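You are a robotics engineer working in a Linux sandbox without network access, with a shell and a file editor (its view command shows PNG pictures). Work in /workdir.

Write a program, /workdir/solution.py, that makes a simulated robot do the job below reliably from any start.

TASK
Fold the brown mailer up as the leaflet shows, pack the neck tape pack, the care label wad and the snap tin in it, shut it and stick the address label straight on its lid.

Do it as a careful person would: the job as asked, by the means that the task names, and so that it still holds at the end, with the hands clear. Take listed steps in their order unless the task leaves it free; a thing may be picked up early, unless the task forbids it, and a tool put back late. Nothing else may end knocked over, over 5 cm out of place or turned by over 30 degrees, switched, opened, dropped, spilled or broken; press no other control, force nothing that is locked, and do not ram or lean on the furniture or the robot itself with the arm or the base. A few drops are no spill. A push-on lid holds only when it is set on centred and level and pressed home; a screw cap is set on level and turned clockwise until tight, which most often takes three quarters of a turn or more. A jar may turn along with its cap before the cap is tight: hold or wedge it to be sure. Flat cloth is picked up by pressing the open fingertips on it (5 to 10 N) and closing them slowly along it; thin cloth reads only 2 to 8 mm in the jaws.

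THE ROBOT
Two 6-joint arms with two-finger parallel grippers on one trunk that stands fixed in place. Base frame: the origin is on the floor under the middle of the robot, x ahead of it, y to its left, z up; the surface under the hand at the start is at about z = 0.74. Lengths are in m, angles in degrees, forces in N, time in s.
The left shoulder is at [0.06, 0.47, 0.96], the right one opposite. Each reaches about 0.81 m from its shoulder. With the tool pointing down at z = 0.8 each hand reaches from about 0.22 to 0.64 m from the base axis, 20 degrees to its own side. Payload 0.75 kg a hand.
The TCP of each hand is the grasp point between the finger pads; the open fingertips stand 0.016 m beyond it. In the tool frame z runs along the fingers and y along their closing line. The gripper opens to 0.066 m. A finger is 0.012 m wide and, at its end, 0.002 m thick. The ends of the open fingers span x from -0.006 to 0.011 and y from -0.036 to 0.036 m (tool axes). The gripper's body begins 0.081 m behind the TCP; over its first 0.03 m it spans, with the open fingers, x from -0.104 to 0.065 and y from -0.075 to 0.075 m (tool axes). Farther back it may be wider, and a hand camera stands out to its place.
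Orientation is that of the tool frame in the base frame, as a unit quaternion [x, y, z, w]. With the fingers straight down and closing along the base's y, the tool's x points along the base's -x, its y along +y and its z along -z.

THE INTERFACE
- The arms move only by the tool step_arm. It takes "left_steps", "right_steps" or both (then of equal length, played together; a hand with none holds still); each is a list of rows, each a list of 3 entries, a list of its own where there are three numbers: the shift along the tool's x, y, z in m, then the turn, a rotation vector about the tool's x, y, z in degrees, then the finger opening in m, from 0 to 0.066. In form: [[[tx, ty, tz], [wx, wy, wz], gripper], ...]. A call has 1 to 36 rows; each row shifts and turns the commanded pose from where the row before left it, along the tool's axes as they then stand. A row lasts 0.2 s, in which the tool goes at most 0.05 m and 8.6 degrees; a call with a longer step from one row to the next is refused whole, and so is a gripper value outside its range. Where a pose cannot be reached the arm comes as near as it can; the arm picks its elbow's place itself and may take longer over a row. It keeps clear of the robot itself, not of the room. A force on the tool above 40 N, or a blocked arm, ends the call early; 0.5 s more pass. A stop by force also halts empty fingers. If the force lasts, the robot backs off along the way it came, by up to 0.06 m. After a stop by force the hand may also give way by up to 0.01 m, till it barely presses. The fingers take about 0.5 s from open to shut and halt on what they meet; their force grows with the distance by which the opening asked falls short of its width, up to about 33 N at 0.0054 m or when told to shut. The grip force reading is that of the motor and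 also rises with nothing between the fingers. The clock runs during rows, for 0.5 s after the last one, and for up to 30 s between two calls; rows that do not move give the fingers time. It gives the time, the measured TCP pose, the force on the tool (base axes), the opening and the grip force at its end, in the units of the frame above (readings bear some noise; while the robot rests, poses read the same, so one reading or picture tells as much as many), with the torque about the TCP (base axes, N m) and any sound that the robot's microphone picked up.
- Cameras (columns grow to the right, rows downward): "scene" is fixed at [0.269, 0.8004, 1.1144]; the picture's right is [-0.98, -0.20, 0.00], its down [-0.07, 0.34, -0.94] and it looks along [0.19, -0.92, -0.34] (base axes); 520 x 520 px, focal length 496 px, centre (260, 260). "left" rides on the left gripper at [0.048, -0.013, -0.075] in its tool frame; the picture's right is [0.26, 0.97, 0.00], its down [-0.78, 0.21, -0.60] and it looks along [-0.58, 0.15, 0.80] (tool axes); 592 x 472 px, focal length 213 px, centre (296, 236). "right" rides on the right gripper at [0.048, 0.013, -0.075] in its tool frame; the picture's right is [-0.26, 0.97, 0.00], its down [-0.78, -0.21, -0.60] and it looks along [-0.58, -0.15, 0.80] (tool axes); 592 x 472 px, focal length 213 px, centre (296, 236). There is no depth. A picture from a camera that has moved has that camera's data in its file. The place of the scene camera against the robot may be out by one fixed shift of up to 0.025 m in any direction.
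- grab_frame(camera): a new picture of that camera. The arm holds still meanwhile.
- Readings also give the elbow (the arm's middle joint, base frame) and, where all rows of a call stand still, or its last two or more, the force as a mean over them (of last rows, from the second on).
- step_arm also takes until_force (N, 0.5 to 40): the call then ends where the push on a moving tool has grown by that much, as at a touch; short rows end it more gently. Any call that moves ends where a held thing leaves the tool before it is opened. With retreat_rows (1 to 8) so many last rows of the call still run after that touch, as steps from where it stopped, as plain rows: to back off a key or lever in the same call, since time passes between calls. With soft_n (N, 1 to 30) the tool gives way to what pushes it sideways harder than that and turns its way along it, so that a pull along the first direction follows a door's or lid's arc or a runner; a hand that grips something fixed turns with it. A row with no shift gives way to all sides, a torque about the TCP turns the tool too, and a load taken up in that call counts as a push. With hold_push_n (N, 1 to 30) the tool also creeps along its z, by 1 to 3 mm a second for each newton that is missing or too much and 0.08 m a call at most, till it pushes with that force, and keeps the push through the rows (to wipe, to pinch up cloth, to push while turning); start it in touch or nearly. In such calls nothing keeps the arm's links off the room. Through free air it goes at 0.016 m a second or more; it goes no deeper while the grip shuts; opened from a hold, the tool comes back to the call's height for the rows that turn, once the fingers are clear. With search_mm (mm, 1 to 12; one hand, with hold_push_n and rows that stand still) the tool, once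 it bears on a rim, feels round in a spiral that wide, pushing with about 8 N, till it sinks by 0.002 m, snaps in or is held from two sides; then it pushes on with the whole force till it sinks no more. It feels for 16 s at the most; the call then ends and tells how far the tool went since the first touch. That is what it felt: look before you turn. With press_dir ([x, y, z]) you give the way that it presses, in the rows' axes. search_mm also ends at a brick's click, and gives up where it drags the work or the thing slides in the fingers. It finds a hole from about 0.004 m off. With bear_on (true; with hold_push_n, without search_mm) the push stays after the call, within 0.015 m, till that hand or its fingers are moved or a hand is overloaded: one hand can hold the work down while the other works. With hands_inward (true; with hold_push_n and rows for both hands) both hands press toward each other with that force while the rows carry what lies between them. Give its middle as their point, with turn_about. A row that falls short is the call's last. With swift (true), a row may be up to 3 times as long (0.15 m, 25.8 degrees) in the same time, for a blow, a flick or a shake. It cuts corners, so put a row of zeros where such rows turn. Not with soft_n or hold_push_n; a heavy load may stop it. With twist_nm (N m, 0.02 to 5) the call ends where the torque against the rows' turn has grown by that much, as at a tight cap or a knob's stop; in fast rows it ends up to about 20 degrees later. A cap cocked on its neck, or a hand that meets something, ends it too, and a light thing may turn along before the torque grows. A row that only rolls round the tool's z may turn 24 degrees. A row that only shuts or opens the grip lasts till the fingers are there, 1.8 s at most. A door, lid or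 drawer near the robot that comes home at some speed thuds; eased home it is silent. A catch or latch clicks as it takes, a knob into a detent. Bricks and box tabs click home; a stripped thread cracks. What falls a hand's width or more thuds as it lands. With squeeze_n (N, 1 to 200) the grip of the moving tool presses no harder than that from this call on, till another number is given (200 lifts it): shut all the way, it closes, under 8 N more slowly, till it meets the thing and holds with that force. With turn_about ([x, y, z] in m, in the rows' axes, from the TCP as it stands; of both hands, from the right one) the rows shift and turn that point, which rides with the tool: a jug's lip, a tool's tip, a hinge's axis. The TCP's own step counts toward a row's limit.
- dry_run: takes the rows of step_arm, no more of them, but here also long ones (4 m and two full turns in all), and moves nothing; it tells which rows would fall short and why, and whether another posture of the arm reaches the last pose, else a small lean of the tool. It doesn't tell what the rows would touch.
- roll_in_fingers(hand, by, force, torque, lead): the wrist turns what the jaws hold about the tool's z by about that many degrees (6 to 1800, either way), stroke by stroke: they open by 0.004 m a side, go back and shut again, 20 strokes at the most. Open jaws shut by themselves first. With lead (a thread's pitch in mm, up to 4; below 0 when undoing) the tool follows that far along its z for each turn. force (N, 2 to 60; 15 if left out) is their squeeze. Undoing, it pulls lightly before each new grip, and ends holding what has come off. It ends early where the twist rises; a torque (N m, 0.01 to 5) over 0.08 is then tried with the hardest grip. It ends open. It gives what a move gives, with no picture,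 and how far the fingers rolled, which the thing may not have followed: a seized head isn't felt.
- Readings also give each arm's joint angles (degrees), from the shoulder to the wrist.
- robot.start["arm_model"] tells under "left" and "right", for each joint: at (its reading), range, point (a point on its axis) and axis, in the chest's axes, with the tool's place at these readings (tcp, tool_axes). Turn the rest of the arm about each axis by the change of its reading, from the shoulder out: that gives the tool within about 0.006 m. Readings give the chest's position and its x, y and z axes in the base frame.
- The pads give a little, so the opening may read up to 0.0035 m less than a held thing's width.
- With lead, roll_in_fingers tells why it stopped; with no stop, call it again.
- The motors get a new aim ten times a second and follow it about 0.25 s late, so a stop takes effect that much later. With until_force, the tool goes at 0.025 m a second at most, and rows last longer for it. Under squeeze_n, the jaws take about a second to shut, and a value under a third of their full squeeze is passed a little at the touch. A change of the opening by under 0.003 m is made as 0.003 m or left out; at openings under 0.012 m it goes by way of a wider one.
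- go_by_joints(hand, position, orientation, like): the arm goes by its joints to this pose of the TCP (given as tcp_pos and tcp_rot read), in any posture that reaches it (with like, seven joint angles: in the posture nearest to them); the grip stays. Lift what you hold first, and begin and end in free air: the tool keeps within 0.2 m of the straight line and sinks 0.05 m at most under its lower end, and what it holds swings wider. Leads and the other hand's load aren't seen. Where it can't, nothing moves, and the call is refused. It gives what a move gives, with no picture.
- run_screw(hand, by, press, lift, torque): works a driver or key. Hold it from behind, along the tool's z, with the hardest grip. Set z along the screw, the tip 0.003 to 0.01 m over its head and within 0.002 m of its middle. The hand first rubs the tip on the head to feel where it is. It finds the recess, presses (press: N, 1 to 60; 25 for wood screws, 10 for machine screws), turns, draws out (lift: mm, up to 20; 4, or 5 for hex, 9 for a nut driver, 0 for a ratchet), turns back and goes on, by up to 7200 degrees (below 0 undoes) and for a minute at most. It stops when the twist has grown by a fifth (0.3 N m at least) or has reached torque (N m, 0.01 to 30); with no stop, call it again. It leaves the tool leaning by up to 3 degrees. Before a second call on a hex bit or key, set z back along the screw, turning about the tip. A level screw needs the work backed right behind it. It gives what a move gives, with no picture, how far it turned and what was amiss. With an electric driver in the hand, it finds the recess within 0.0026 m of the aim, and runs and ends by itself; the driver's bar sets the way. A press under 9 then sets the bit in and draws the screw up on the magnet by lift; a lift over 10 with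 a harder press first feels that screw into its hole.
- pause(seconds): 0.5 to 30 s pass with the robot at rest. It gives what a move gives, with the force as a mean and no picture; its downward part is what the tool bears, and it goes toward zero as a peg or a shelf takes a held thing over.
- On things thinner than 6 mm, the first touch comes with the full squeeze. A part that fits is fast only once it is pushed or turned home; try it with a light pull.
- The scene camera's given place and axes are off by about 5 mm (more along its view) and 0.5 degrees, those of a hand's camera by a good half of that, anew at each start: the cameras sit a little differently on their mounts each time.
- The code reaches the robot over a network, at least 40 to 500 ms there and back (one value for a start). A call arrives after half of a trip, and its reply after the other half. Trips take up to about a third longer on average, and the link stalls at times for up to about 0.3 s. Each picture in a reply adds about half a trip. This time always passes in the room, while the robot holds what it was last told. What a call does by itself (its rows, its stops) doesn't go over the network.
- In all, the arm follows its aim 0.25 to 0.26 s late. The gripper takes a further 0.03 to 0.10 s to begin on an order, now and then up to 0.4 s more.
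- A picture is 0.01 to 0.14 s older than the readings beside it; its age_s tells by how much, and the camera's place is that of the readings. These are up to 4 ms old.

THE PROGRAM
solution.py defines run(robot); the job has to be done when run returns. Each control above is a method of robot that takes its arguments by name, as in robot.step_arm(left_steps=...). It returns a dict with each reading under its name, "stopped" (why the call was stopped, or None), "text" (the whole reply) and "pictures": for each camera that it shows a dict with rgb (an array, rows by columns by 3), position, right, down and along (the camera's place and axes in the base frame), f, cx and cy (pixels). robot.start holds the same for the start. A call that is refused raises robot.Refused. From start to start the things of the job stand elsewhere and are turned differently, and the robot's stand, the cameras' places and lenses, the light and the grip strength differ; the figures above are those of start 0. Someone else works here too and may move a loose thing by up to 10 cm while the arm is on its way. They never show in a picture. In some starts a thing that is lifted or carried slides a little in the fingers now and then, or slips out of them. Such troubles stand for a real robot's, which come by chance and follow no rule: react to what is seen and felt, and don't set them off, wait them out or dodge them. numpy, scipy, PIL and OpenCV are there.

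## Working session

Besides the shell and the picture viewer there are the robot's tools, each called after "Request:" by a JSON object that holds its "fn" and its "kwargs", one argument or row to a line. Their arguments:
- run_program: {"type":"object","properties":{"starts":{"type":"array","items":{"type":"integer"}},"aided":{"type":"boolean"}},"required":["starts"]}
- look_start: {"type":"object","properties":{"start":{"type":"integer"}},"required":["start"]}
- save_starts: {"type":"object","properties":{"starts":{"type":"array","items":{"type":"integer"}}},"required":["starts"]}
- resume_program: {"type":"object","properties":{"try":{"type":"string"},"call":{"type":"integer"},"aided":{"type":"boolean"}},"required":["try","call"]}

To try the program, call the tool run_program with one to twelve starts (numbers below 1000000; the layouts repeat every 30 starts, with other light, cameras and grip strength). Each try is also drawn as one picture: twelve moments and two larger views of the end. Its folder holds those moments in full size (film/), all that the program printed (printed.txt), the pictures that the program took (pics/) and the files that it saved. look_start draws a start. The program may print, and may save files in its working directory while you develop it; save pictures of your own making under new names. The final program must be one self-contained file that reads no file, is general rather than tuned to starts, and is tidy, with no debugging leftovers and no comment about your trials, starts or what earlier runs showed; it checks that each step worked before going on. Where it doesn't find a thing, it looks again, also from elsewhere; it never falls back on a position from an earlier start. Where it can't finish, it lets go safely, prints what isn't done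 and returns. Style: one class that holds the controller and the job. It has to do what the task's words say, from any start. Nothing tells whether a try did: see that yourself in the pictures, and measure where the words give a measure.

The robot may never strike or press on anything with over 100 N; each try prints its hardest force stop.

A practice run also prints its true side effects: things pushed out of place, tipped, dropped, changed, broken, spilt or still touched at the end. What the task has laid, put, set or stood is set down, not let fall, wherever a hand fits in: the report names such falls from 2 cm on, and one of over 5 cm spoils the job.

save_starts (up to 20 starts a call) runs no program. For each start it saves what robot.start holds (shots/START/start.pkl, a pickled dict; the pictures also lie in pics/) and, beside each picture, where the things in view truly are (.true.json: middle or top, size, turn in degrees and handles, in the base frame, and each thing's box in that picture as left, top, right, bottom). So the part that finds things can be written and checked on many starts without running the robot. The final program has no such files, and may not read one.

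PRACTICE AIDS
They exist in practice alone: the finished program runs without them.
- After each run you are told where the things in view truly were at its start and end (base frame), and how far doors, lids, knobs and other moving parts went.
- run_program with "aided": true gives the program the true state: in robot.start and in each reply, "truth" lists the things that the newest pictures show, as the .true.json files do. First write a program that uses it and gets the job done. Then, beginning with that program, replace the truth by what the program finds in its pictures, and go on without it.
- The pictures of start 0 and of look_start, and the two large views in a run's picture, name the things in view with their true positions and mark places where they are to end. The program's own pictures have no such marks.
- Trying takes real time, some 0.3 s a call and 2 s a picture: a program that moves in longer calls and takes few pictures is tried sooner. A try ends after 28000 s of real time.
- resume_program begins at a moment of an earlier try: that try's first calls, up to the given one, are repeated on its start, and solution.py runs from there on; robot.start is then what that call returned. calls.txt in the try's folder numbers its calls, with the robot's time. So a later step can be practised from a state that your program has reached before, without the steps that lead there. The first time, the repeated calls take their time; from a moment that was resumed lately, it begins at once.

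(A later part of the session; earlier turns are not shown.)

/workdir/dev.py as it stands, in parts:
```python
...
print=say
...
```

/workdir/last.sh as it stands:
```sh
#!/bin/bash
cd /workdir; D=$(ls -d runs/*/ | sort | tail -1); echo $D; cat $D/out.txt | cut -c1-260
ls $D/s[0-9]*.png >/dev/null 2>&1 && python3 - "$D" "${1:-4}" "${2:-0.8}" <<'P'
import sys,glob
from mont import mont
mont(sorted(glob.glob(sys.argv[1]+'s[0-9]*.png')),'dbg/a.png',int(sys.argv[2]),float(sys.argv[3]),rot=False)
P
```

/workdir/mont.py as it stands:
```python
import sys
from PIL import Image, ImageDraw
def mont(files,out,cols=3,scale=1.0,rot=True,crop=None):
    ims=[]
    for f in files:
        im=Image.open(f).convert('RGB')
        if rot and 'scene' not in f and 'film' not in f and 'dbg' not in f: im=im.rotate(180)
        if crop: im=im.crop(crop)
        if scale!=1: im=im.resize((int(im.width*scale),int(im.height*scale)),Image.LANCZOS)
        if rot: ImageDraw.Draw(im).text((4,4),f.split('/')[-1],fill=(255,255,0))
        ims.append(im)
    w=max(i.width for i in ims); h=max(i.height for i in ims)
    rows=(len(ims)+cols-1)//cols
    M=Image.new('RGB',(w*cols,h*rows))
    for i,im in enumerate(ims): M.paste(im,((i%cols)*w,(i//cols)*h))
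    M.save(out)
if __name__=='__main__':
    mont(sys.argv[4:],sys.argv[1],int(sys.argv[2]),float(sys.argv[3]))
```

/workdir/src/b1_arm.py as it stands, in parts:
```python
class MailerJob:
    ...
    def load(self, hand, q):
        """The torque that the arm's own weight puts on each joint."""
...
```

```bash
cd /workdir && cat src/c_see.py
```

```text
    # ---------------------------------------------------------------- the mailer's shape

    def prepare_model(self):
        """Sample points along all panel edges, and a map of which panel covers each place of the blank."""
        self.cover = np.zeros((1000, 1000), np.uint8)
        points, normals, owners = [], [], []
        outlines = [(i, panel.outline, 1) for i, panel in enumerate(PANELS.values())] + [(0, s, -1) for s in SLOTS]
        for index, outline, way in outlines:
            corners = np.round((outline[:, ::-1] * 2000 + (500, 300)) * 16).astype(np.int32)
            cv2.fillPoly(self.cover, [corners], index + 1 if way > 0 else 0, shift=4)
            way *= np.sign(cv2.contourArea(outline.astype(np.float32), True))
            for a, b in zip(outline, np.roll(outline, -1, 0)):
                length = np.linalg.norm(b - a)
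                if length > 0.006:
                    along = (b - a) / length
                    for x in np.linspace(0.002, length - 0.002, int(length / 0.003)):
                        points.append([*(a + along * x), CARD / 2])
                        normals.append([way * along[1], -way * along[0], 0])
                        owners.append(index)
        self.edge = (np.array(points), np.array(normals), np.array(owners))
        cells = np.argwhere(self.cover[::14, ::14]) * 14
        inside = np.c_[(cells - (300, 500)) / 2000, np.full(len(cells), CARD / 2)]
        self.face = (np.vstack([inside, points[::2]]), np.r_[self.cover[tuple(cells.T)] - 1, owners[::2]])

    @staticmethod
    def folded(angles, box=None):
        """For each panel the rotation and shift that take the flat blank's points to the box frame (or the room)."""
        frames = {}
        for name, panel in PANELS.items():
            if panel.parent is None:
                tilt, heel = ry(angles.get("floor", 0.0)), PANELS["back"].hinge
                shift = heel - tilt @ heel + UP * angles.get("lift", 0.0) / 1000
                frames[name] = (tilt, shift) if box is None else (rz(box[2]) @ tilt, rz(box[2]) @ shift + (*box[:2], TABLE))
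                continue
            turn, shift = frames[panel.parent]
            fold = rot(np.array([panel.out[1], -panel.out[0], 0]) * angles.get(name, 0.0))
            frames[name] = (turn @ fold, shift + turn @ (panel.hinge - fold @ panel.hinge))
        return frames

    def depth_of_card(self, frames, eye, rays):
        """How far along each ray the nearest panel lies (inf where there is none), and which it is."""
        nearest, which = np.full(len(rays), np.inf), np.full(len(rays), -1)
        for index, (turn, shift) in enumerate(frames.values()):
            start, way = turn.T @ (eye - shift), rays @ turn
            for height in (0.0, CARD):
                reach = (height - start[2]) / np.where(abs(way[:, 2]) < 1e-6, 1e-6, way[:, 2])
                cell = np.clip((start[:2] + way[:, :2] * reach[:, None]) * 2000 + (300.5, 500.5), 0, 999).astype(int)
                hit = (self.cover[cell[:, 0], cell[:, 1]] == index + 1) & (reach > 0) & (reach < nearest)
                nearest[hit], which[hit] = reach[hit], index
        return nearest, which

    def to_room(self, point):
        return np.array([*self.box[:2], TABLE]) + rz(self.box[2]) @ np.asarray(point, float)

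    def to_box(self, point):
        return (point - np.array([*self.box[:2], TABLE])) @ rz(self.box[2])

    # ---------------------------------------------------------------- pictures

    @staticmethod
    def given_axes(picture):
        return Rotation.from_matrix(np.stack([picture[k] for k in ("right", "down", "along")], 1)).as_matrix()

    def camera_pose(self, view, errors=None):
        hand = view["camera"]
        if hand == "scene":
            return self.scene_pose or (view["position"], self.given_axes(view))
        errors = self.errors[hand] if errors is None else errors
        p, turn = self.true_pose(hand, view["q"], errors)
        place, axes = self.mount[hand]
        return p + turn @ (place + errors[12:15]), turn @ rot(errors[15:18]) @ axes

    def look(self, camera):
        """A new picture with the camera's true pose and the layers that the fits need."""
        view = dict(self.robot.grab_frame(camera=camera)["pictures"][camera], camera=camera)
        if camera in HANDS:
            place, axes = self.mount[camera]
            turn = self.given_axes(view) @ axes.T
            q = self.solve(camera, view["position"] - turn @ place, turn, self.joints(camera))
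            view["q"] = self.joints(camera) if q is None else q
        view["pose"] = self.camera_pose(view)
        return self.with_layers(view)

    @staticmethod
    def with_layers(view):
        rgb = cv2.GaussianBlur(view["rgb"].astype(np.float32), (0, 0), 0.7)
        dark = cv2.morphologyEx((rgb.max(-1) < 60).astype(np.uint8), cv2.MORPH_OPEN, np.ones((7, 7), np.uint8))
        view.update(blue=rgb[..., 2], brown=(rgb[..., 0] - rgb[..., 2]) / (rgb.sum(-1) + 30),
                    dark=cv2.dilate(dark, np.ones((7, 7), np.uint8)))
        grey = np.percentile(view["brown"][view["dark"] == 0], 15) if (view["dark"] == 0).any() else 0.0
        view["card"] = np.clip((view["brown"] - grey - 0.085) / 0.03, -1, 1) * (view["dark"] == 0)
        return view

    @staticmethod
    def project(view, points, pose=None):
        """Pixels (column, row) and depth of points in the room."""
        eye, axes = pose or view["pose"]
        local = (points - eye) @ axes
        pixels = view["f"] * local[..., :2] / np.maximum(local[..., 2:], 1e-3) + (view["cx"] - 0.5, view["cy"] - 0.5)
        return pixels, local[..., 2]

    @staticmethod
    def rays(view, pixels, pose=None):
        flat = (np.asarray(pixels, float) - (view["cx"] - 0.5, view["cy"] - 0.5)) / view["f"]
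        return unit(np.concatenate([flat, np.ones_like(flat[..., :1])], -1) @ (pose or view["pose"])[1].T)

    @staticmethod
    def sample(layer, pixels, order=1):
        return map_coordinates(layer, [pixels[..., 1], pixels[..., 0]], order=order, mode="nearest")

    def in_sight(self, view, pixels, depth, margin=3):
        rows, columns = view["dark"].shape
        return (depth > 0.02) & np.all((pixels > margin) & (pixels < (columns - margin - 1, rows - margin - 1)), -1)

    def place_points(self, frames, points, owners):
        turns, shifts = (np.array(part) for part in zip(*frames.values()))
        return np.einsum("nij,nj->ni", turns[owners], points) + shifts[owners]

    def match_outline(self, view, frames, radius, pose=None):
        """Finds the card's outline against its background within so many pixels of where the model has it."""
        pose = pose or view["pose"]
        points, normals, owners = self.edge

        def seen(flat):
            return self.project(view, self.place_points(frames, flat, owners), pose)

        pixels, depth = seen(points)
        across = unit(seen(points + np.cross(normals, UP) * 1e-4)[0] - pixels)[:, ::-1] * (-1, 1)
        across *= np.sign(((seen(points + normals * 1e-4)[0] - pixels) * across).sum(1))[:, None]
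        points = points + np.sign(((seen(points + UP * 1e-4)[0] - pixels) * across).sum(1))[:, None] * UP * CARD / 2
        pixels, depth = seen(points)
        keep = self.in_sight(view, pixels, depth)
        for gap in (1.2, 3.0):
            beside = self.rays(view, pixels + across * gap, pose)
            keep &= np.isinf(self.depth_of_card(frames, pose[0], beside)[0])
        points, owners, pixels, across = points[keep], owners[keep], pixels[keep], across[keep]
        steps = np.arange(-radius - 3, radius + 3.01, 0.5)
        line = pixels[:, None] + across[:, None] * steps[:, None]
        blue, brown, dark = self.sample(view["blue"], line), self.sample(view["brown"], line), self.sample(view["dark"], line, 0)
        slope, steps = blue[:, 7:-5] - blue[:, 5:-7], steps[6:-6]
        fading = np.maximum(brown[:, :-12] - brown[:, 12:], brown[:, 2:-10] - brown[:, 8:-4])
        score = slope * (fading > 0.04) * (dark[:, 6:-6] == 0) * (1 - 0.3 * abs(steps) / radius)
        each, best = np.arange(len(score)), score.argmax(1)
        found = (score[each, best] > 4) & (best > 0) & (best < len(steps) - 1)
        best = np.clip(best, 1, len(steps) - 2)
        a, b, c = (slope[each, best + k] for k in (-1, 0, 1))
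        offset = steps[best] + 0.5 * np.clip(0.5 * (a - c) / np.minimum(a - 2 * b + c, -1e-6), -1, 1)
        return points[found], owners[found], (pixels + across * offset[:, None])[found], across[found]

    @staticmethod
    def adjust(misfit, x, spread, noise=None, rounds=3, prior=None):
        """Gauss-Newton with a prior; with a noise level the misfits are weighed robustly. Gives x and its information."""
        prior = np.zeros(len(x)) if prior is None else prior
        for _ in range(rounds):
            r = misfit(x)
            slopes = np.stack([(misfit(x + step) - r) / 0.01 for step in np.diag(spread * 0.01)], 1)
            weight = np.ones(len(r)) if noise is None else 1 / (1 + (r / noise) ** 2) / (2 * noise) ** 2
            information = slopes.T @ (slopes * weight[:, None]) + np.eye(len(x))
            x = x - spread * np.linalg.solve(information, slopes.T @ (weight * r) + (x - prior) / spread)
        return x, information / np.outer(spread, spread)

    def fit_camera(self, view, spread, radii=(16, 12, 8, 5, 3, 2)):
        """The camera's pose as the mailer's outline tells it, with its information, or None."""
        frames, (eye, axes) = self.folded(self.angles, self.box), view["pose"]
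        x = np.zeros(6)
        for radius in radii:
            points, owners, pixels, across = self.match_outline(view, frames, radius, (eye + x[:3], rot(x[3:]) @ axes))
            if len(points) < 60:
                return None
            placed = self.place_points(frames, points, owners)

            def misfit(y):
                return ((self.project(view, placed, (eye + y[:3], rot(y[3:]) @ axes))[0] - pixels) * across).sum(1)

            x, information = self.adjust(misfit, x, np.repeat(spread, 3), radius / 4, 4)
        if np.median(abs(misfit(x))) > 0.45:
            return None
        return eye + x[:3], rot(x[3:]) @ axes, information

    def fit_mailer(self, views, names=(), shift=0.004, give=10.0, radii=(10, 6, 3, 2)):
        """Refines the mailer's place and the named folds from its outline. Returns how well each is known."""
        start = np.r_[self.box, [self.angles[n] for n in names]]
        spread = np.r_[shift, shift, shift * 400, np.full(len(names), give)]
        x = start.copy()

        def frames_at(y):
            return self.folded({**self.angles, **dict(zip(names, y[3:]))}, y[:3])

        for radius in radii:
            matches = [self.match_outline(view, frames_at(x), radius) for view in views]

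            def misfit(y):
                frames = frames_at(y)
                return np.concatenate([((self.project(view, self.place_points(frames, points, owners))[0] - pixels)
                                        * across).sum(1) for view, (points, owners, pixels, across) in zip(views, matches)])

            x, information = self.adjust(misfit, x, spread, max(radius / 4, 0.7), prior=start)
        self.box = x[:3]
        self.angles.update(zip(names, x[3:]))
        return np.sqrt(np.diag(np.linalg.inv(information)))

    def silhouette(self, view, frames, names=PANELS):
        """Which pixels these panels cover."""
        eye, axes = view["pose"]
        mask = np.zeros(view["dark"].shape, np.uint8)
        for name in names:
            turn, shift = frames[name]
            outline = PANELS[name].outline
            local = (np.c_[outline, np.full(len(outline), CARD / 2)] @ turn.T + shift - eye) @ axes
            corners = []
            for a, b in zip(local, np.roll(local, -1, 0)):
                if a[2] > NEAR:
                    corners.append(a)
                if (a[2] > NEAR) != (b[2] > NEAR):
                    corners.append(a + (b - a) * (NEAR - a[2]) / (b[2] - a[2]))
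            if corners:
                corners = np.array(corners)
                pixels = view["f"] * corners[:, :2] / corners[:, 2:] + (view["cx"] - 0.5, view["cy"] - 0.5)
                cv2.fillPoly(mask, [np.round(pixels * 4).astype(np.int32)], 1, shift=2)
        return mask

    def agreement(self, views, angles, box):
        """Brown pixels less other pixels under the mailer's silhouette."""
        frames = self.folded(angles, box)
        return sum(float(view["card"][self.silhouette(view, frames) > 0].sum()) for view in views)

    def scan_folds(self, views, ranges, step=5.0):
        """Rough folds from the silhouette: each named fold is tried over its range, twice round."""
        for name, (low, high) in list(ranges.items()) * min(2, len(ranges)):
            tried = np.arange(low, high + step / 2, step)
            scores = np.array([self.agreement(views, {**self.angles, name: angle}, self.box) for angle in tried])
            self.angles[name] = tried[np.argmax(scores - 3 * abs(tried - self.angles.get(name, 0.0)))]

    # ---------------------------------------------------------------- finding the blank and calibrating on it

    def top_view(self, view, layer, corner, size, cell, height):
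        """A layer of the picture as seen from above on a level plane, and where it is in sight."""
        x, y = np.meshgrid(corner[0] + cell * np.arange(size[0]), corner[1] + cell * np.arange(size[1]), indexing="ij")
        pixels, depth = self.project(view, np.stack([x, y, np.full_like(x, height)], -1))
        maps = np.clip(pixels, -10, 2000).astype(np.float32)
        return cv2.remap(layer, maps, None, cv2.INTER_LINEAR), self.in_sight(view, pixels, depth)

    def find_blank(self, views):
        """Rough place of the flat blank: where its shape covers the most brown and the least of the table."""
        corner, cell, evidence = np.array([-0.2, -0.8]), 0.004, np.zeros((320, 400), np.float32)
        for view in views:
            brown, seen = self.top_view(view, view["brown"], corner, evidence.shape, cell, TABLE + CARD)
            seen &= self.top_view(view, view["dark"], corner, evidence.shape, cell, TABLE + CARD)[0] == 0
            if seen[80:220, 100:300].sum() > 500:
                low, high = np.percentile(brown[80:220, 100:300][seen[80:220, 100:300]], (15, 97))
                evidence += seen * np.clip((brown - (low + high) / 2) / max(high - low, 0.05) * 4, -1, 1)
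        best = (-np.inf,)
        for yaw in range(-180, 180, 3):
            shape = np.zeros((161, 161), np.float32)
            for panel in PANELS.values():
                cv2.fillPoly(shape, [np.round((panel.outline @ rz(yaw)[:2, :2].T / cell + 80)[:, ::-1]).astype(np.int32)], 1)
            shape = 2 * shape - cv2.dilate(shape, np.ones((9, 9), np.uint8))
            _, score, _, (column, row) = cv2.minMaxLoc(cv2.matchTemplate(evidence, shape, cv2.TM_CCORR))
            best = max(best, (score / (shape > 0).sum(), *(corner + cell * (np.array([row, column]) + 80)), yaw))
        self.box = np.array(best[1:])
        return best[0] > 0.6

    def sight_on_blank(self, view, spread):
        """Notes with the picture where the camera stood against the blank."""
        fit = self.fit_camera(view, spread)
        if fit is None:
            return False
        back = np.kron(np.eye(2), rz(-self.box[2]))
        doubt = back @ np.linalg.inv(fit[2]) @ back.T + np.diag([0.0003] * 3 + [0.06] * 3) ** 2
        view["sighting"] = (self.to_box(fit[0]), rz(-self.box[2]) @ fit[1], np.linalg.inv(np.linalg.cholesky(doubt)))
        return True

    def calibrate(self, views):
        """Solves for both arms' errors and the blank's place from the sightings. Returns each one's misfit."""
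        n = len(ARM_SPREAD)
        known = {}

        def misfit(x):
            parts = []
            for index, view in enumerate(views):
                errors = x[:n] if view["camera"] == "left" else x[n:2 * n]
                key = (index, errors.tobytes())
                if key not in known:
                    known[key] = self.camera_pose(view, errors)
                eye, axes = known[key]
                place, turn, weight = view["sighting"]
                back = rz(-x[-1])
                skew = np.degrees(cv2.Rodrigues(back @ axes @ turn.T)[0].ravel())
                parts.append(weight @ np.r_[back @ (eye - (*x[-3:-1], TABLE)) - place, skew])
            return np.concatenate(parts)

        x = np.r_[self.errors["left"], self.errors["right"], self.box]
        spread = np.r_[ARM_SPREAD, ARM_SPREAD, 0.05, 0.05, 10]
        x = self.adjust(misfit, x, spread, rounds=2, prior=np.r_[np.zeros(2 * n), self.box])[0]
        self.errors, self.box = {"left": x[:n], "right": x[n:2 * n]}, x[-3:]
        for h in HANDS:
            p, turn = self.true_pose(h, self.planned[h])
            self.aim[h] = self.aim[h]._replace(p=p + TIP * turn[:, 2], turn=turn)
        return np.linalg.norm(misfit(x).reshape(-1, 6), axis=1)
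```

Request:
{"fn": "resume_program", "kwargs": {
  "try": "069_start5",
  "call": 425,
  "aided": true
}}

```text
start 5: the program ran to its end; ended at 878 s after 26 calls; force stops 0; side effects: tp label is still touched; picture: runs/073_start5/film.png
truly, at the start (base frame, m): brown mailer middle [0.35, 0.013, 0.741], turned -90.0 degrees; neck tape pack middle [0.432, 0.344, 0.756], turned 131.0 degrees; brown mailer inside top [0.354, 0.013, 0.743], turned -90.0 degrees; care label wad middle [0.531, 0.441, 0.757], turned 138.0 degrees; snap tin middle [0.48, 0.397, 0.757], turned 134.0 degrees; address label middle [0.355, -0.283, 0.816], turned -94.0 degrees; brown mailer front wall middle [0.263, 0.013, 0.741], turned to 0.0 degrees (shut 90.0, open 0.0); brown mailer right front ear middle [0.263, -0.102, 0.741], turned to -0.0 degrees (shut 90.0, open 0.0); trim board middle [0.481, 0.392, 0.744], turned 134.0 degrees; brown mailer right outer wall middle [0.35, -0.112, 0.741], turned to -0.0 degrees (shut 90.0, open 0.0); brown mailer left front ear middle [0.264, 0.128, 0.741], turned to -0.0 degrees (shut 90.0, open 0.0); brown mailer right wall top middle [0.35, -0.147, 0.741], turned to 0.0 degrees (shut 90.0, open 0.0); brown mailer back wall middle [0.439, 0.013, 0.741], turned to -0.0 degrees (shut 90.0, open 0.0); brown mailer left outer wall middle [0.351, 0.138, 0.741], turned to -0.0 degrees (shut 90.0, open 0.0); brown mailer right back ear middle [0.437, -0.102, 0.741], turned to 0.0 degrees (shut 90.0, open 0.0); brown mailer right inner wall middle [0.35, -0.181, 0.741], turned to 0.0 degrees (shut 90.0, open 0.0)
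truly, at the end (base frame, m): neck tape pack middle [0.432, 0.344, 0.756], turned 131.0 degrees; care label wad middle [0.531, 0.441, 0.757], turned 138.0 degrees; address label middle [0.332, -0.288, 0.85], turned -90.0 degrees; brown mailer right wall top middle [0.321, -0.069, 0.805], turned to 81.4 degrees (shut 90.0, open 0.0); brown mailer right lid wing middle [0.322, -0.06, 0.779], turned to 92.3 degrees (shut 90.0, open 0.0); brown mailer right outer wall middle [0.321, -0.073, 0.773], turned to 89.6 degrees (shut 90.0, open 0.0); brown mailer right inner wall middle [0.321, -0.066, 0.775], turned to 97.9 degrees (shut 90.0, open 0.0); label feeder middle [0.378, -0.288, 0.794], turned -90.0 degrees; brown mailer lid middle [0.321, 0.021, 0.802], turned to 91.2 degrees (shut 90.0, open 0.0); brown mailer back wall middle [0.377, 0.021, 0.773], turned to 91.1 degrees (shut 90.0, open 0.0); brown mailer front wall middle [0.264, 0.021, 0.773], turned to 89.3 degrees (shut 90.0, open 0.0); pressing cloth middle [0.471, -0.458, 0.762], its own corners [[0.421, -0.541, 0.75], [0.525, -0.533, 0.748], [0.528, -0.384, 0.767], [0.392, -0.395, 0.796]], 35% lying open; cloth dish middle [0.47, -0.47, 0.752], turned -90.0 degrees; olive t-shirt middle [0.672, -0.446, 0.789], its own corners (two of the hem, then the upper outer ends) [[0.69, -0.525, 0.746], [0.661, -0.43, 0.745], [0.781, -0.517, 0.757], [0.616, -0.51, 0.745]], the middle of its top edge [0.71, -0.363, 0.751], 11% lying open; mailer leaflet middle [0.744, -0.001, 0.873], turned -90.0 degrees; tee tub middle [0.69, -0.445, 0.78], turned -90.0 degrees
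truly, parts that move: brown mailer front wall turns from 90 (shut) to 0 (open) degrees: 0 at the start, 0 to 89.3 on the way, 89.3 at the end; brown mailer right front ear turns from 90 (shut) to 0 (open) degrees: -0 at the start, -0 to -0 on the way, -0 at the end; brown mailer right outer wall turns from 90 (shut) to 0 (open) degrees: -0 at the start, -0 to 89.6 on the way, 89.6 at the end; brown mailer left front ear turns from 90 (shut) to 0 (open) degrees: -0 at the start, -0 to -0 on the way, -0 at the end; brown mailer right wall top turns from 90 (shut) to 0 (open) degrees: 0 at the start, 0 to 81.4 on the way, 81.4 at the end; brown mailer back wall turns from 90 (shut) to 0 (open) degrees: -0 at the start, -0 to 91.1 on the way, 91.1 at the end; brown mailer left outer wall turns from 90 (shut) to 0 (open) degrees: -0 at the start, -0 to 89.6 on the way, 89.6 at the end; brown mailer right back ear turns from 90 (shut) to 0 (open) degrees: 0 at the start, 0 to 0 on the way, 0 at the end
```

```bash
cd /workdir && ./last.sh 4 0.8 | grep -v '^\['
```

```text
runs/073_start5/
     [0.355, -0.283, 0.816] -94.0 0 feeder [0.416, -0.287, 0.777] -94.0 0 0.0147 [-1.3  0.   3.9] [0.2 1.6 1.6]
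MARK under call 434 t 861.2
10.3
     [0.355, -0.283, 0.816] -94.0 0 feeder [0.416, -0.287, 0.777] -94.0 0 0.0103 [ 9.4  5.5 -4.4] [1.5 1.3 3.1]
     [0.353, -0.285, 0.816] -93.0 0 feeder [0.414, -0.288, 0.777] -93.0 0 0.0099 [ 12.1   6.6 -11.5] [ 3.7 -0.5  3. ]
     [0.347, -0.287, 0.816] -92.0 0 feeder [0.408, -0.288, 0.777] -92.0 0 0.0097 [ 11.6   4.  -11.5] [ 2.9 -3.   3.3]
     [0.343, -0.286, 0.816] -92.0 0 feeder [0.404, -0.288, 0.777] -92.0 0 0.0096 [10.6  1.9 -8.5] [ 3.7 -2.6  3.2]
     [0.339, -0.286, 0.816] -92.0 0 feeder [0.4, -0.287, 0.777] -92.0 0 0.0096 [ 10.8   2.4 -10.7] [ 4.2 -1.9  3.2]
     [0.331, -0.286, 0.816] -91.0 0 feeder [0.392, -0.287, 0.777] -91.0 0 0.0095 [ 13.3   4.9 -11.9] [ 4.3 -2.1  3.2]
     [0.332, -0.288, 0.85] -90.0 18 feeder [0.378, -0.288, 0.794] -90.0 18 0.0018 [  0.7  -0.4 -12.7] [-2.5 -4.3 -5.2]
MARK label call 451 t 877.3
```

View /workdir/dbg/a.png

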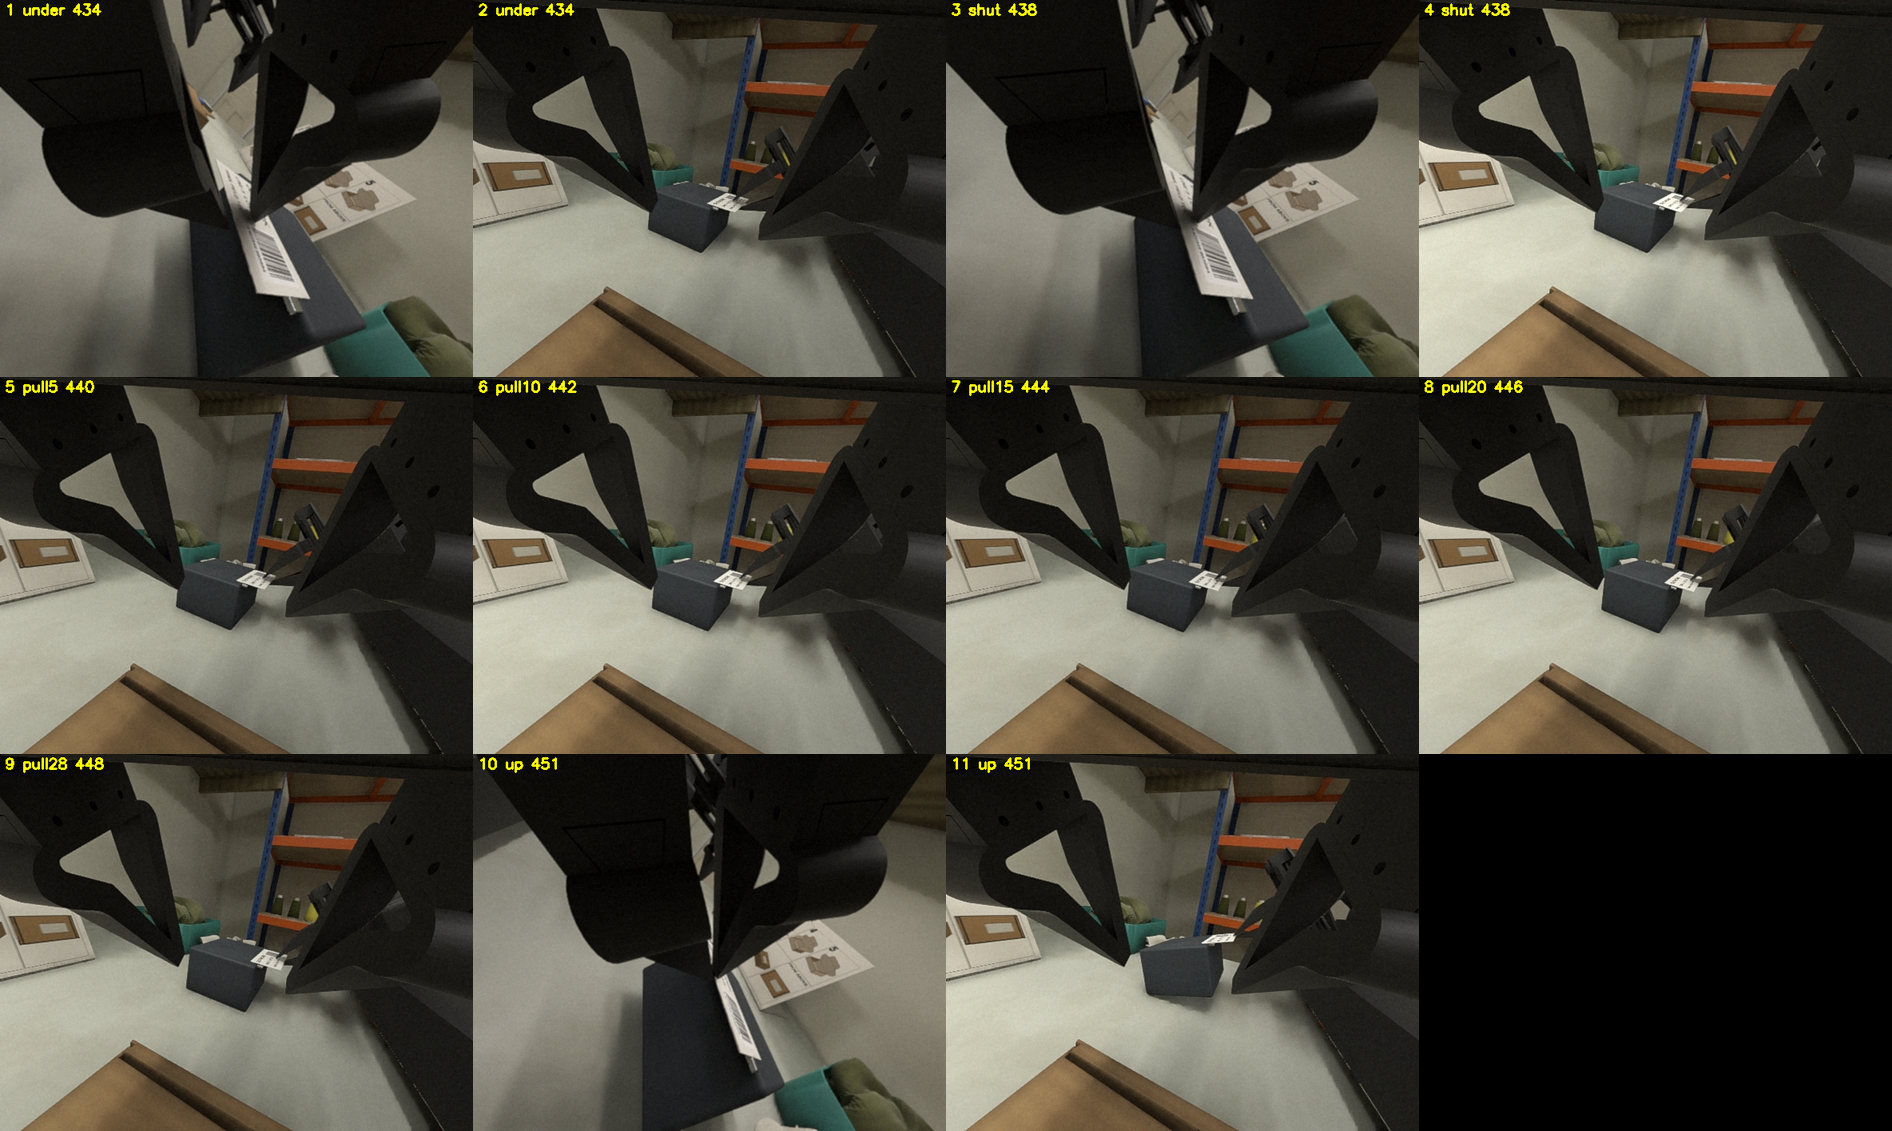

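```bash
cd /workdir && for r in 070 071 072; do echo == $r; cat runs/${r}_start5/out.txt | cut -c1-220 | grep -v '^\[' ; ls runs/${r}_start5 | head -40 | tr '\n' ' '; done; cat e39.py e40.py; cat shots/5/pics/*scene*.true.json | python3 -c "
import json,sys
d=json.load(sys.stdin)
for t in (d if isinstance(d,list) else d['things']):
    if 'label' in t['name']: print(t)"
```

```text
== 070
    aim [-20.   34.  118.9] 0.06252852594498941 0.0628
    aim [-16.2  34.  101.4] 0.042897298448241805 0.0429
    aim [-24.  34.  84.] 0.04517409844385854 0.0459
    aim [-40.2  34.   73.4] 0.062 0.0619
    aim [-41.8  34.   66. ] 0.062 0.0622
MARK pressed call 414 t 876.4
      fit [315.6  23.8   2.6] {'lid': 87.5}
MARK shut call 425 t 900.1
calls.txt film film.png out.txt pics pressed.pkl printed.txt s001.png s002.png s003.png s004.png s005.png s006.png s007.png s008.png s009.png s010.png s011.png s012.png s013.png s014.png s015.png s016.png s017.png shut.pkl solution.py view425.pkl == 071
{'address label': {'name': 'address label', 'centre': [0.355, -0.277, 0.816], 'size': [0.089, 0.044, 0.0], 'yaw': -96.0, 'tilt': 0, 'foot_top_z': [0.815, 0.816], 'n': 434}, 'label feeder': {'name': 'label feeder', 'centr
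{'neck tape pack': {'name': 'neck tape pack', 'centre': [0.432, 0.344, 0.756], 'size': [0.07, 0.036, 0.017], 'yaw': 131.0, 'tilt': 0, 'foot_top_z': [0.748, 0.765], 'n': 439}, 'care label wad': {'name': 'care label wad', 
calls.txt film film.png out.txt pics printed.txt s001.png s002.png s003.png s004.png s005.png s006.png solution.py views.pkl == 072
     {'centre': [0.355, -0.283, 0.816], 'yaw': -94.0, 'tilt': 0, 'foot_top_z': [0.815, 0.816], 'n': 433} 0.03
     {'centre': [0.356, -0.288, 0.822], 'yaw': -92.0, 'tilt': 3, 'foot_top_z': [0.821, 0.824], 'n': 436} 0.0248
     {'centre': [0.36, -0.286, 0.831], 'yaw': -93.0, 'tilt': 8, 'foot_top_z': [0.828, 0.835], 'n': 439} 0.013
5.4
     {'centre': [0.362, -0.286, 0.835], 'yaw': -93.0, 'tilt': 10, 'foot_top_z': [0.831, 0.839], 'n': 442} 0.0054
     {'centre': [0.363, -0.287, 0.862], 'yaw': -93.0, 'tilt': 27, 'foot_top_z': [0.852, 0.872], 'n': 445} 0.0011
MARK label call 445 t 870.1
calls.txt film film.png label.pkl out.txt pics printed.txt s001.png s002.png s003.png s004.png s005.png s006.png s007.png s008.png s009.png s010.png solution.py def run(robot):
    j=Dev(robot,'/workdir/runs/067_start5/pinned.pkl'); L,R='left','right'
    j.shut_lid(L); j.mark('pressed')
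    j.let_up(L); j.snap('up',L,R); j.wait(10); j.let_up(R); j.angles.update(lid=85,tuck=90); j.observe({'lid':(40,95)}); j.mark('shut')
def run(robot):
    j=Dev(robot,'/workdir/runs/069_start5/shut.pkl'); L,R='left','right'
    j.angles.update(lid=90,tuck=90); j.travel(L,j.rest_aim(L))
    vs=[]
    for p,t in (((0.36,-0.28,0.90),facing(20,10)),((0.35,-0.29,0.85),facing(10,25)),((0.345,-0.36,0.83),facing(75,62)),((0.32,-0.30,0.80),facing(60,55,60))):
        j.travel(R,Aim(np.array(p),t,0.066)); vs+=j.snap('label',R)
    say({k:v for k,v in j.spy.truth.items() if 'label' in k and 'wad' not in k})
    j.travel(R,j.rest_aim(R))
    for p,t in (((0.44,0.38,0.90),facing(0,10)),((0.47,0.39,0.83),facing(-10,15))):
        j.travel(L,Aim(np.array(p),t,0.066)); vs+=j.snap('items',L)
    say({k:v for k,v in j.spy.truth.items() if k in('snap tin','neck tape pack','care label wad')})
    _pk.dump([{k:v for k,v in w.items() if k not in('blue','brown','dark','card')} for w in vs],open('views.pkl','wb'))
{'name': 'care label wad', 'centre': [0.531, 0.441, 0.757], 'size': [0.058, 0.028, 0.018], 'yaw': 138.0, 'tilt': 0, 'foot_top_z': [0.748, 0.766], 'box': [268, 240, 294, 252]}
{'name': 'address label', 'centre': [0.355, -0.283, 0.816], 'size': [0.089, 0.044, 0.0], 'yaw': -94.0, 'tilt': 0, 'foot_top_z': [0.815, 0.816], 'box': [289, 348, 353, 391]}
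```

```bash
cd /workdir && cat runs/071_start5/out.txt | cut -c1-700; cat runs/071_start5/printed.txt | tail -5; python3 - <<'P'
from mont import mont
import glob
mont(sorted(glob.glob('runs/071_start5/s00[1-4].png')),'dbg/a.png',2,1.5,rot=False)
P
```

```text
[428] label box [0.321, 0.021, 0.741] 0 t0 F=89? B=91? L=91 T=88? lw=95? rw=92 | r[  36.7 -303.7  158.2] F[-6 -4 -1]
[430] label box [0.321, 0.021, 0.741] 0 t0 F=89? B=91? L=91 T=88 lw=95? rw=92? | r[  26.8 -310.5  111. ] F[ 7  5 -2]
[432] label box [0.321, 0.021, 0.741] 0 t0 F=89? B=91? L=91? T=88? lw=95? rw=92? | r[  19.4 -379.1   91.3] F[2 0 3]
[434] label box [0.321, 0.021, 0.741] 0 t0 F=89 B=91? L=91 T=88 lw=95? rw=92? | r[  -2.8 -321.8   62.3] F[ 3  0 -5]
{'address label': {'name': 'address label', 'centre': [0.355, -0.277, 0.816], 'size': [0.089, 0.044, 0.0], 'yaw': -96.0, 'tilt': 0, 'foot_top_z': [0.815, 0.816], 'n': 434}, 'label feeder': {'name': 'label feeder', 'centre': [0.415, -0.284, 0.777], 'size': [0.12, 0.118, 0.075], 'yaw': -96.0, 'tilt': 0, 'foot_top_z': [0.74, 0.815], 'n': 434}}
[437] items box [0.321, 0.021, 0.741] 0 t0 F=89 B=91? L=91 T=88? lw=95? rw=92? | l[119.6 354.6 156.1] F[-5  1  0]
[439] items box [0.321, 0.021, 0.741] 0 t0 F=89 B=91? L=91 T=88? lw=95? rw=92? | l[149.7 363.4  92.6] F[ 3 -1  4]
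{'neck tape pack': {'name': 'neck tape pack', 'centre': [0.432, 0.344, 0.756], 'size': [0.07, 0.036, 0.017], 'yaw': 131.0, 'tilt': 0, 'foot_top_z': [0.748, 0.765], 'n': 439}, 'care label wad': {'name': 'care label wad', 'centre': [0.531, 0.441, 0.757], 'size': [0.058, 0.028, 0.018], 'yaw': 138.0, 'tilt': 0, 'foot_top_z': [0.748, 0.766], 'n': 439}, 'snap tin': {'name': 'snap tin', 'centre': [0.48, 0.397, 0.757], 'size': [0.043, 0.043, 0.018], 'yaw': 134.0, 'tilt': 0, 'foot_top_z': [0.748, 0.766], 'n': 439}}
```

View /workdir/dbg/a.png

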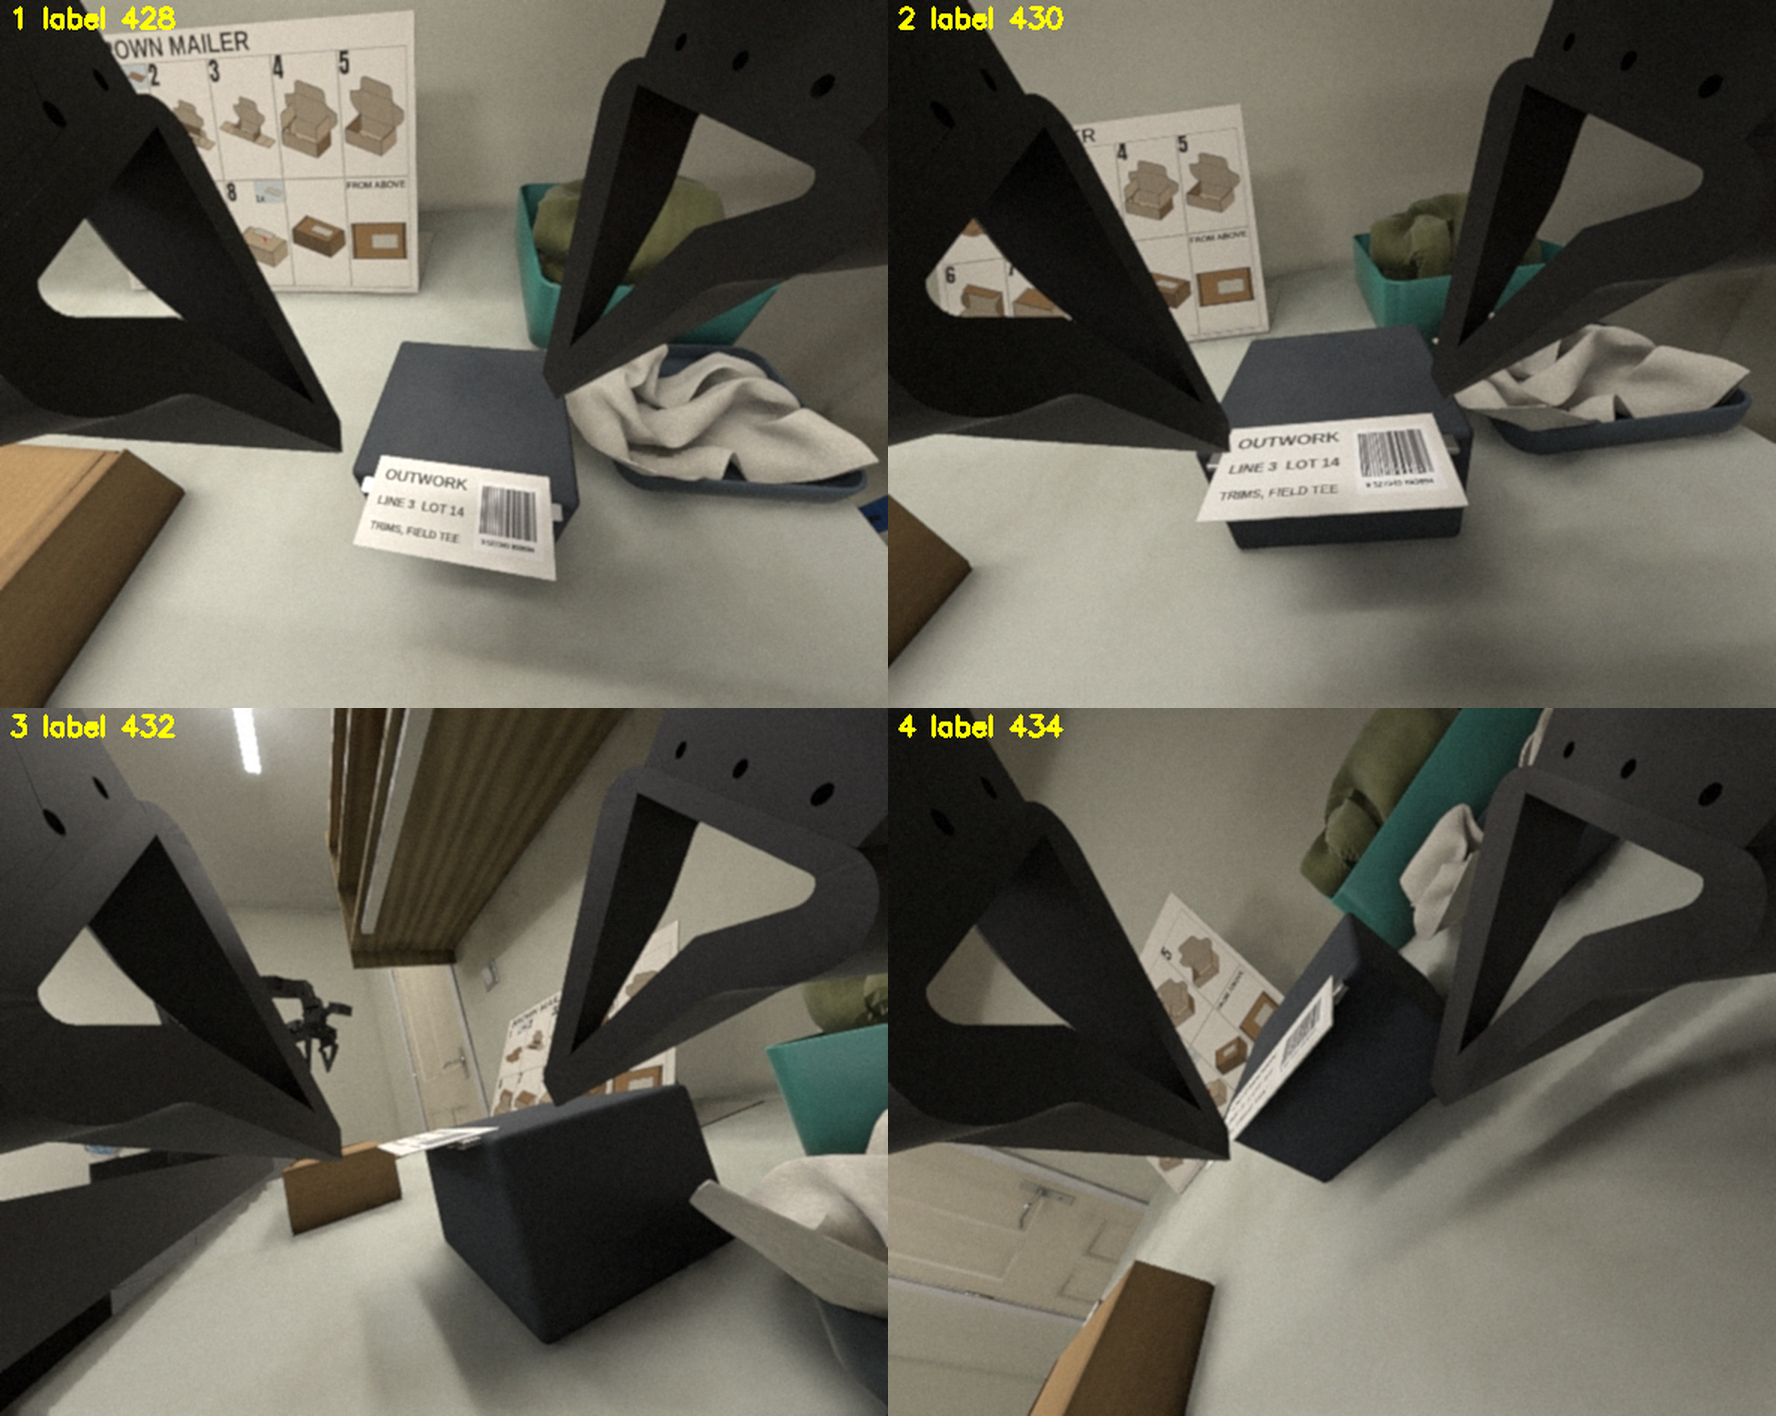

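```bash
cd /workdir && tail -22 runs/071_start5/calls.txt | cut -c1-200; cat runs/071_start5/printed.txt | head; tail -14 runs/072_start5/calls.txt | cut -c1-200; tail -22 runs/072_start5/solution.py | head -16; grep '^\[' runs/072_start5/out.txt | cut -c1-200; grep '^\[' runs/073_start5/out.txt | cut -c1-200
```

```text
418 824.4 s grab_frame
419 835.4 s pause
420 836.7 s step_arm
421 838.0 s step_arm
422 841.1 s step_arm
423 844.5 s step_arm
424 844.7 s grab_frame
425 845.0 s grab_frame
426 848.3 s step_arm
427 852.1 s step_arm
428 852.3 s grab_frame
429 854.6 s step_arm
430 854.8 s grab_frame
431 862.3 s step_arm
432 862.5 s grab_frame
433 866.4 s step_arm
434 866.6 s grab_frame
435 871.3 s step_arm
436 873.4 s step_arm
437 873.6 s grab_frame
438 875.3 s step_arm
439 875.5 s grab_frame
432 861.3 s grab_frame
433 861.6 s grab_frame
434 863.7 s step_arm
435 863.9 s grab_frame
436 864.3 s grab_frame
437 865.6 s step_arm
438 865.8 s grab_frame
439 866.1 s grab_frame
440 867.5 s step_arm
441 867.7 s grab_frame
442 868.1 s grab_frame
443 870.1 s step_arm
444 870.3 s grab_frame
445 870.7 s grab_frame
        for z in np.arange(0,0.27,0.01): pts.append(np.c_[np.full(40,0.67+z*0.55),np.linspace(-0.2,0.2,40),np.full(40,TABLE+z)])
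        s.obstacles=cKDTree(np.vstack(pts))
def run(robot):
    j=Dev(robot,'/workdir/runs/069_start5/shut.pkl'); L,R='left','right'
    j.angles.update(lid=90,tuck=90)
    def lab(a,w,gap,tilt=36,skew=22,b=0,fr=(0.357,-0.282,-4)):
        turn=ry(tilt)@pointing((cos(skew),sin(skew),0),np.array([0,-1.0,0]))
        return moved(pose((a,b,w),turn,gap,finger=-np.sign(turn[2,1])),rz(fr[2]),(*fr[:2],TABLE))
    def T(tag,*c):
        j.snap(tag,*c); t=j.spy.truth['address label']; say('    ',{k:v for k,v in t.items() if k not in('name','size')},j.reading['right_finger_gap'])
    j.travel(L,Aim(np.array([0.34,-0.10,0.86]),facing(-80,40),0.066))
    a=lab(-12,64,30); j.travel(R,drawn_back(a,0.04)); j.move({R:a},speed=0.05); j.settle(R); T('under',R,L)
    j.move({R:[lab(-11,76,30),lab(-8,86,24)]},speed=0.02); T('lift',R,L)
    j.move({R:[lab(-5,95,12)]},speed=0.02); T('lift2',R,L)
    say(j.grip(R,0)); T('shut',R,L)
    j.move({R:[lab(-5,135,0)]},speed=0.03,carrying=True); T('up',R,L); j.mark('label')
[433] under box [0.321, 0.021, 0.741] 0 t0 F=89 B=91 L=91 T=88 lw=95? rw=92 | l[  13.7 -125.6  118.9] F[-2  3  2] r[  30.8 -304.3   76.6] F[-1 -2  3]
[436] lift box [0.321, 0.021, 0.741] 0 t0 F=89 B=91 L=91 T=88? lw=95? rw=92 | l[  13.8 -125.8  118.8] F[-1  4  1] r[  29.7 -309.3   88.3] F[  5   3 -22]
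[439] lift2 box [0.321, 0.021, 0.741] 0 t0 F=89 B=91 L=91 T=88? lw=95? rw=92 | l[  13.9 -126.   118.6] F[-2  3  1] r[  29.1 -307.5   94.7] F[  9   4 -22]
[442] shut box [0.321, 0.021, 0.741] 0 t0 F=89 B=91 L=91 T=88? lw=95? rw=92 | l[  13.9 -126.   118.5] F[-2  3  2] r[  28.2 -306.2   97.6] F[  8   2 -15]
[445] up box [0.321, 0.021, 0.741] 0 t0 F=89 B=91 L=91 T=88? lw=95? rw=92 | l[  13.9 -126.   118.4] F[-1  3  1] r[  26.9 -308.3  128.8] F[  5   0 -23]
[434] under box [0.321, 0.021, 0.741] 0 t0 F=89 B=91 L=91 T=88 lw=95? rw=92 | l[  13.7 -125.6  119. ] F[-3  4  1] r[  25.2 -303.    72.9] F[-1  0  4]
[438] shut box [0.321, 0.021, 0.741] 0 t0 F=89 B=91 L=91 T=88? lw=95? rw=92 | l[  13.8 -125.8  119. ] F[-1  2  1] r[  24.9 -303.2   74.5] F[ 9  6 -4]
[440] pull5 box [0.321, 0.021, 0.741] 0 t0 F=89 B=91 L=91 T=88? lw=95? rw=92 | l[  13.9 -126.   118.7] F[-1  3  2] r[  22.1 -305.    74.5] F[ 12   7 -12]
[442] pull10 box [0.321, 0.021, 0.741] 0 t0 F=89 B=91 L=91 T=88? lw=95? rw=92 | l[  13.9 -126.1  118.6] F[-1  2  0] r[  16.3 -307.4   74.8] F[ 12   4 -12]
[444] pull15 box [0.321, 0.021, 0.741] 0 t0 F=89 B=91 L=91 T=88? lw=95? rw=92 | l[  13.9 -126.   118.4] F[-2  2  1] r[  12.1 -307.    74.7] F[11  2 -8]
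[446] pull20 box [0.321, 0.021, 0.741] 0 t0 F=89 B=91 L=91 T=88? lw=95? rw=92 | l[  13.9 -126.1  118.3] F[-1  2  1] r[   7.6 -306.3   74.6] F[ 11   2 -11]
[448] pull28 box [0.321, 0.021, 0.741] 0 t0 F=89 B=91 L=91 T=88? lw=95? rw=92 | l[  13.9 -126.1  118.3] F[0 2 2] r[  -0.3 -306.5   74.6] F[ 13   5 -12]
[451] up box [0.321, 0.021, 0.741] 0 t0 F=89 B=91 L=91 T=88? lw=95? rw=92 | l[  13.9 -126.   117.7] F[-1  1  0] r[  -7.1 -308.7  116.2] F[  1   0 -13]
```

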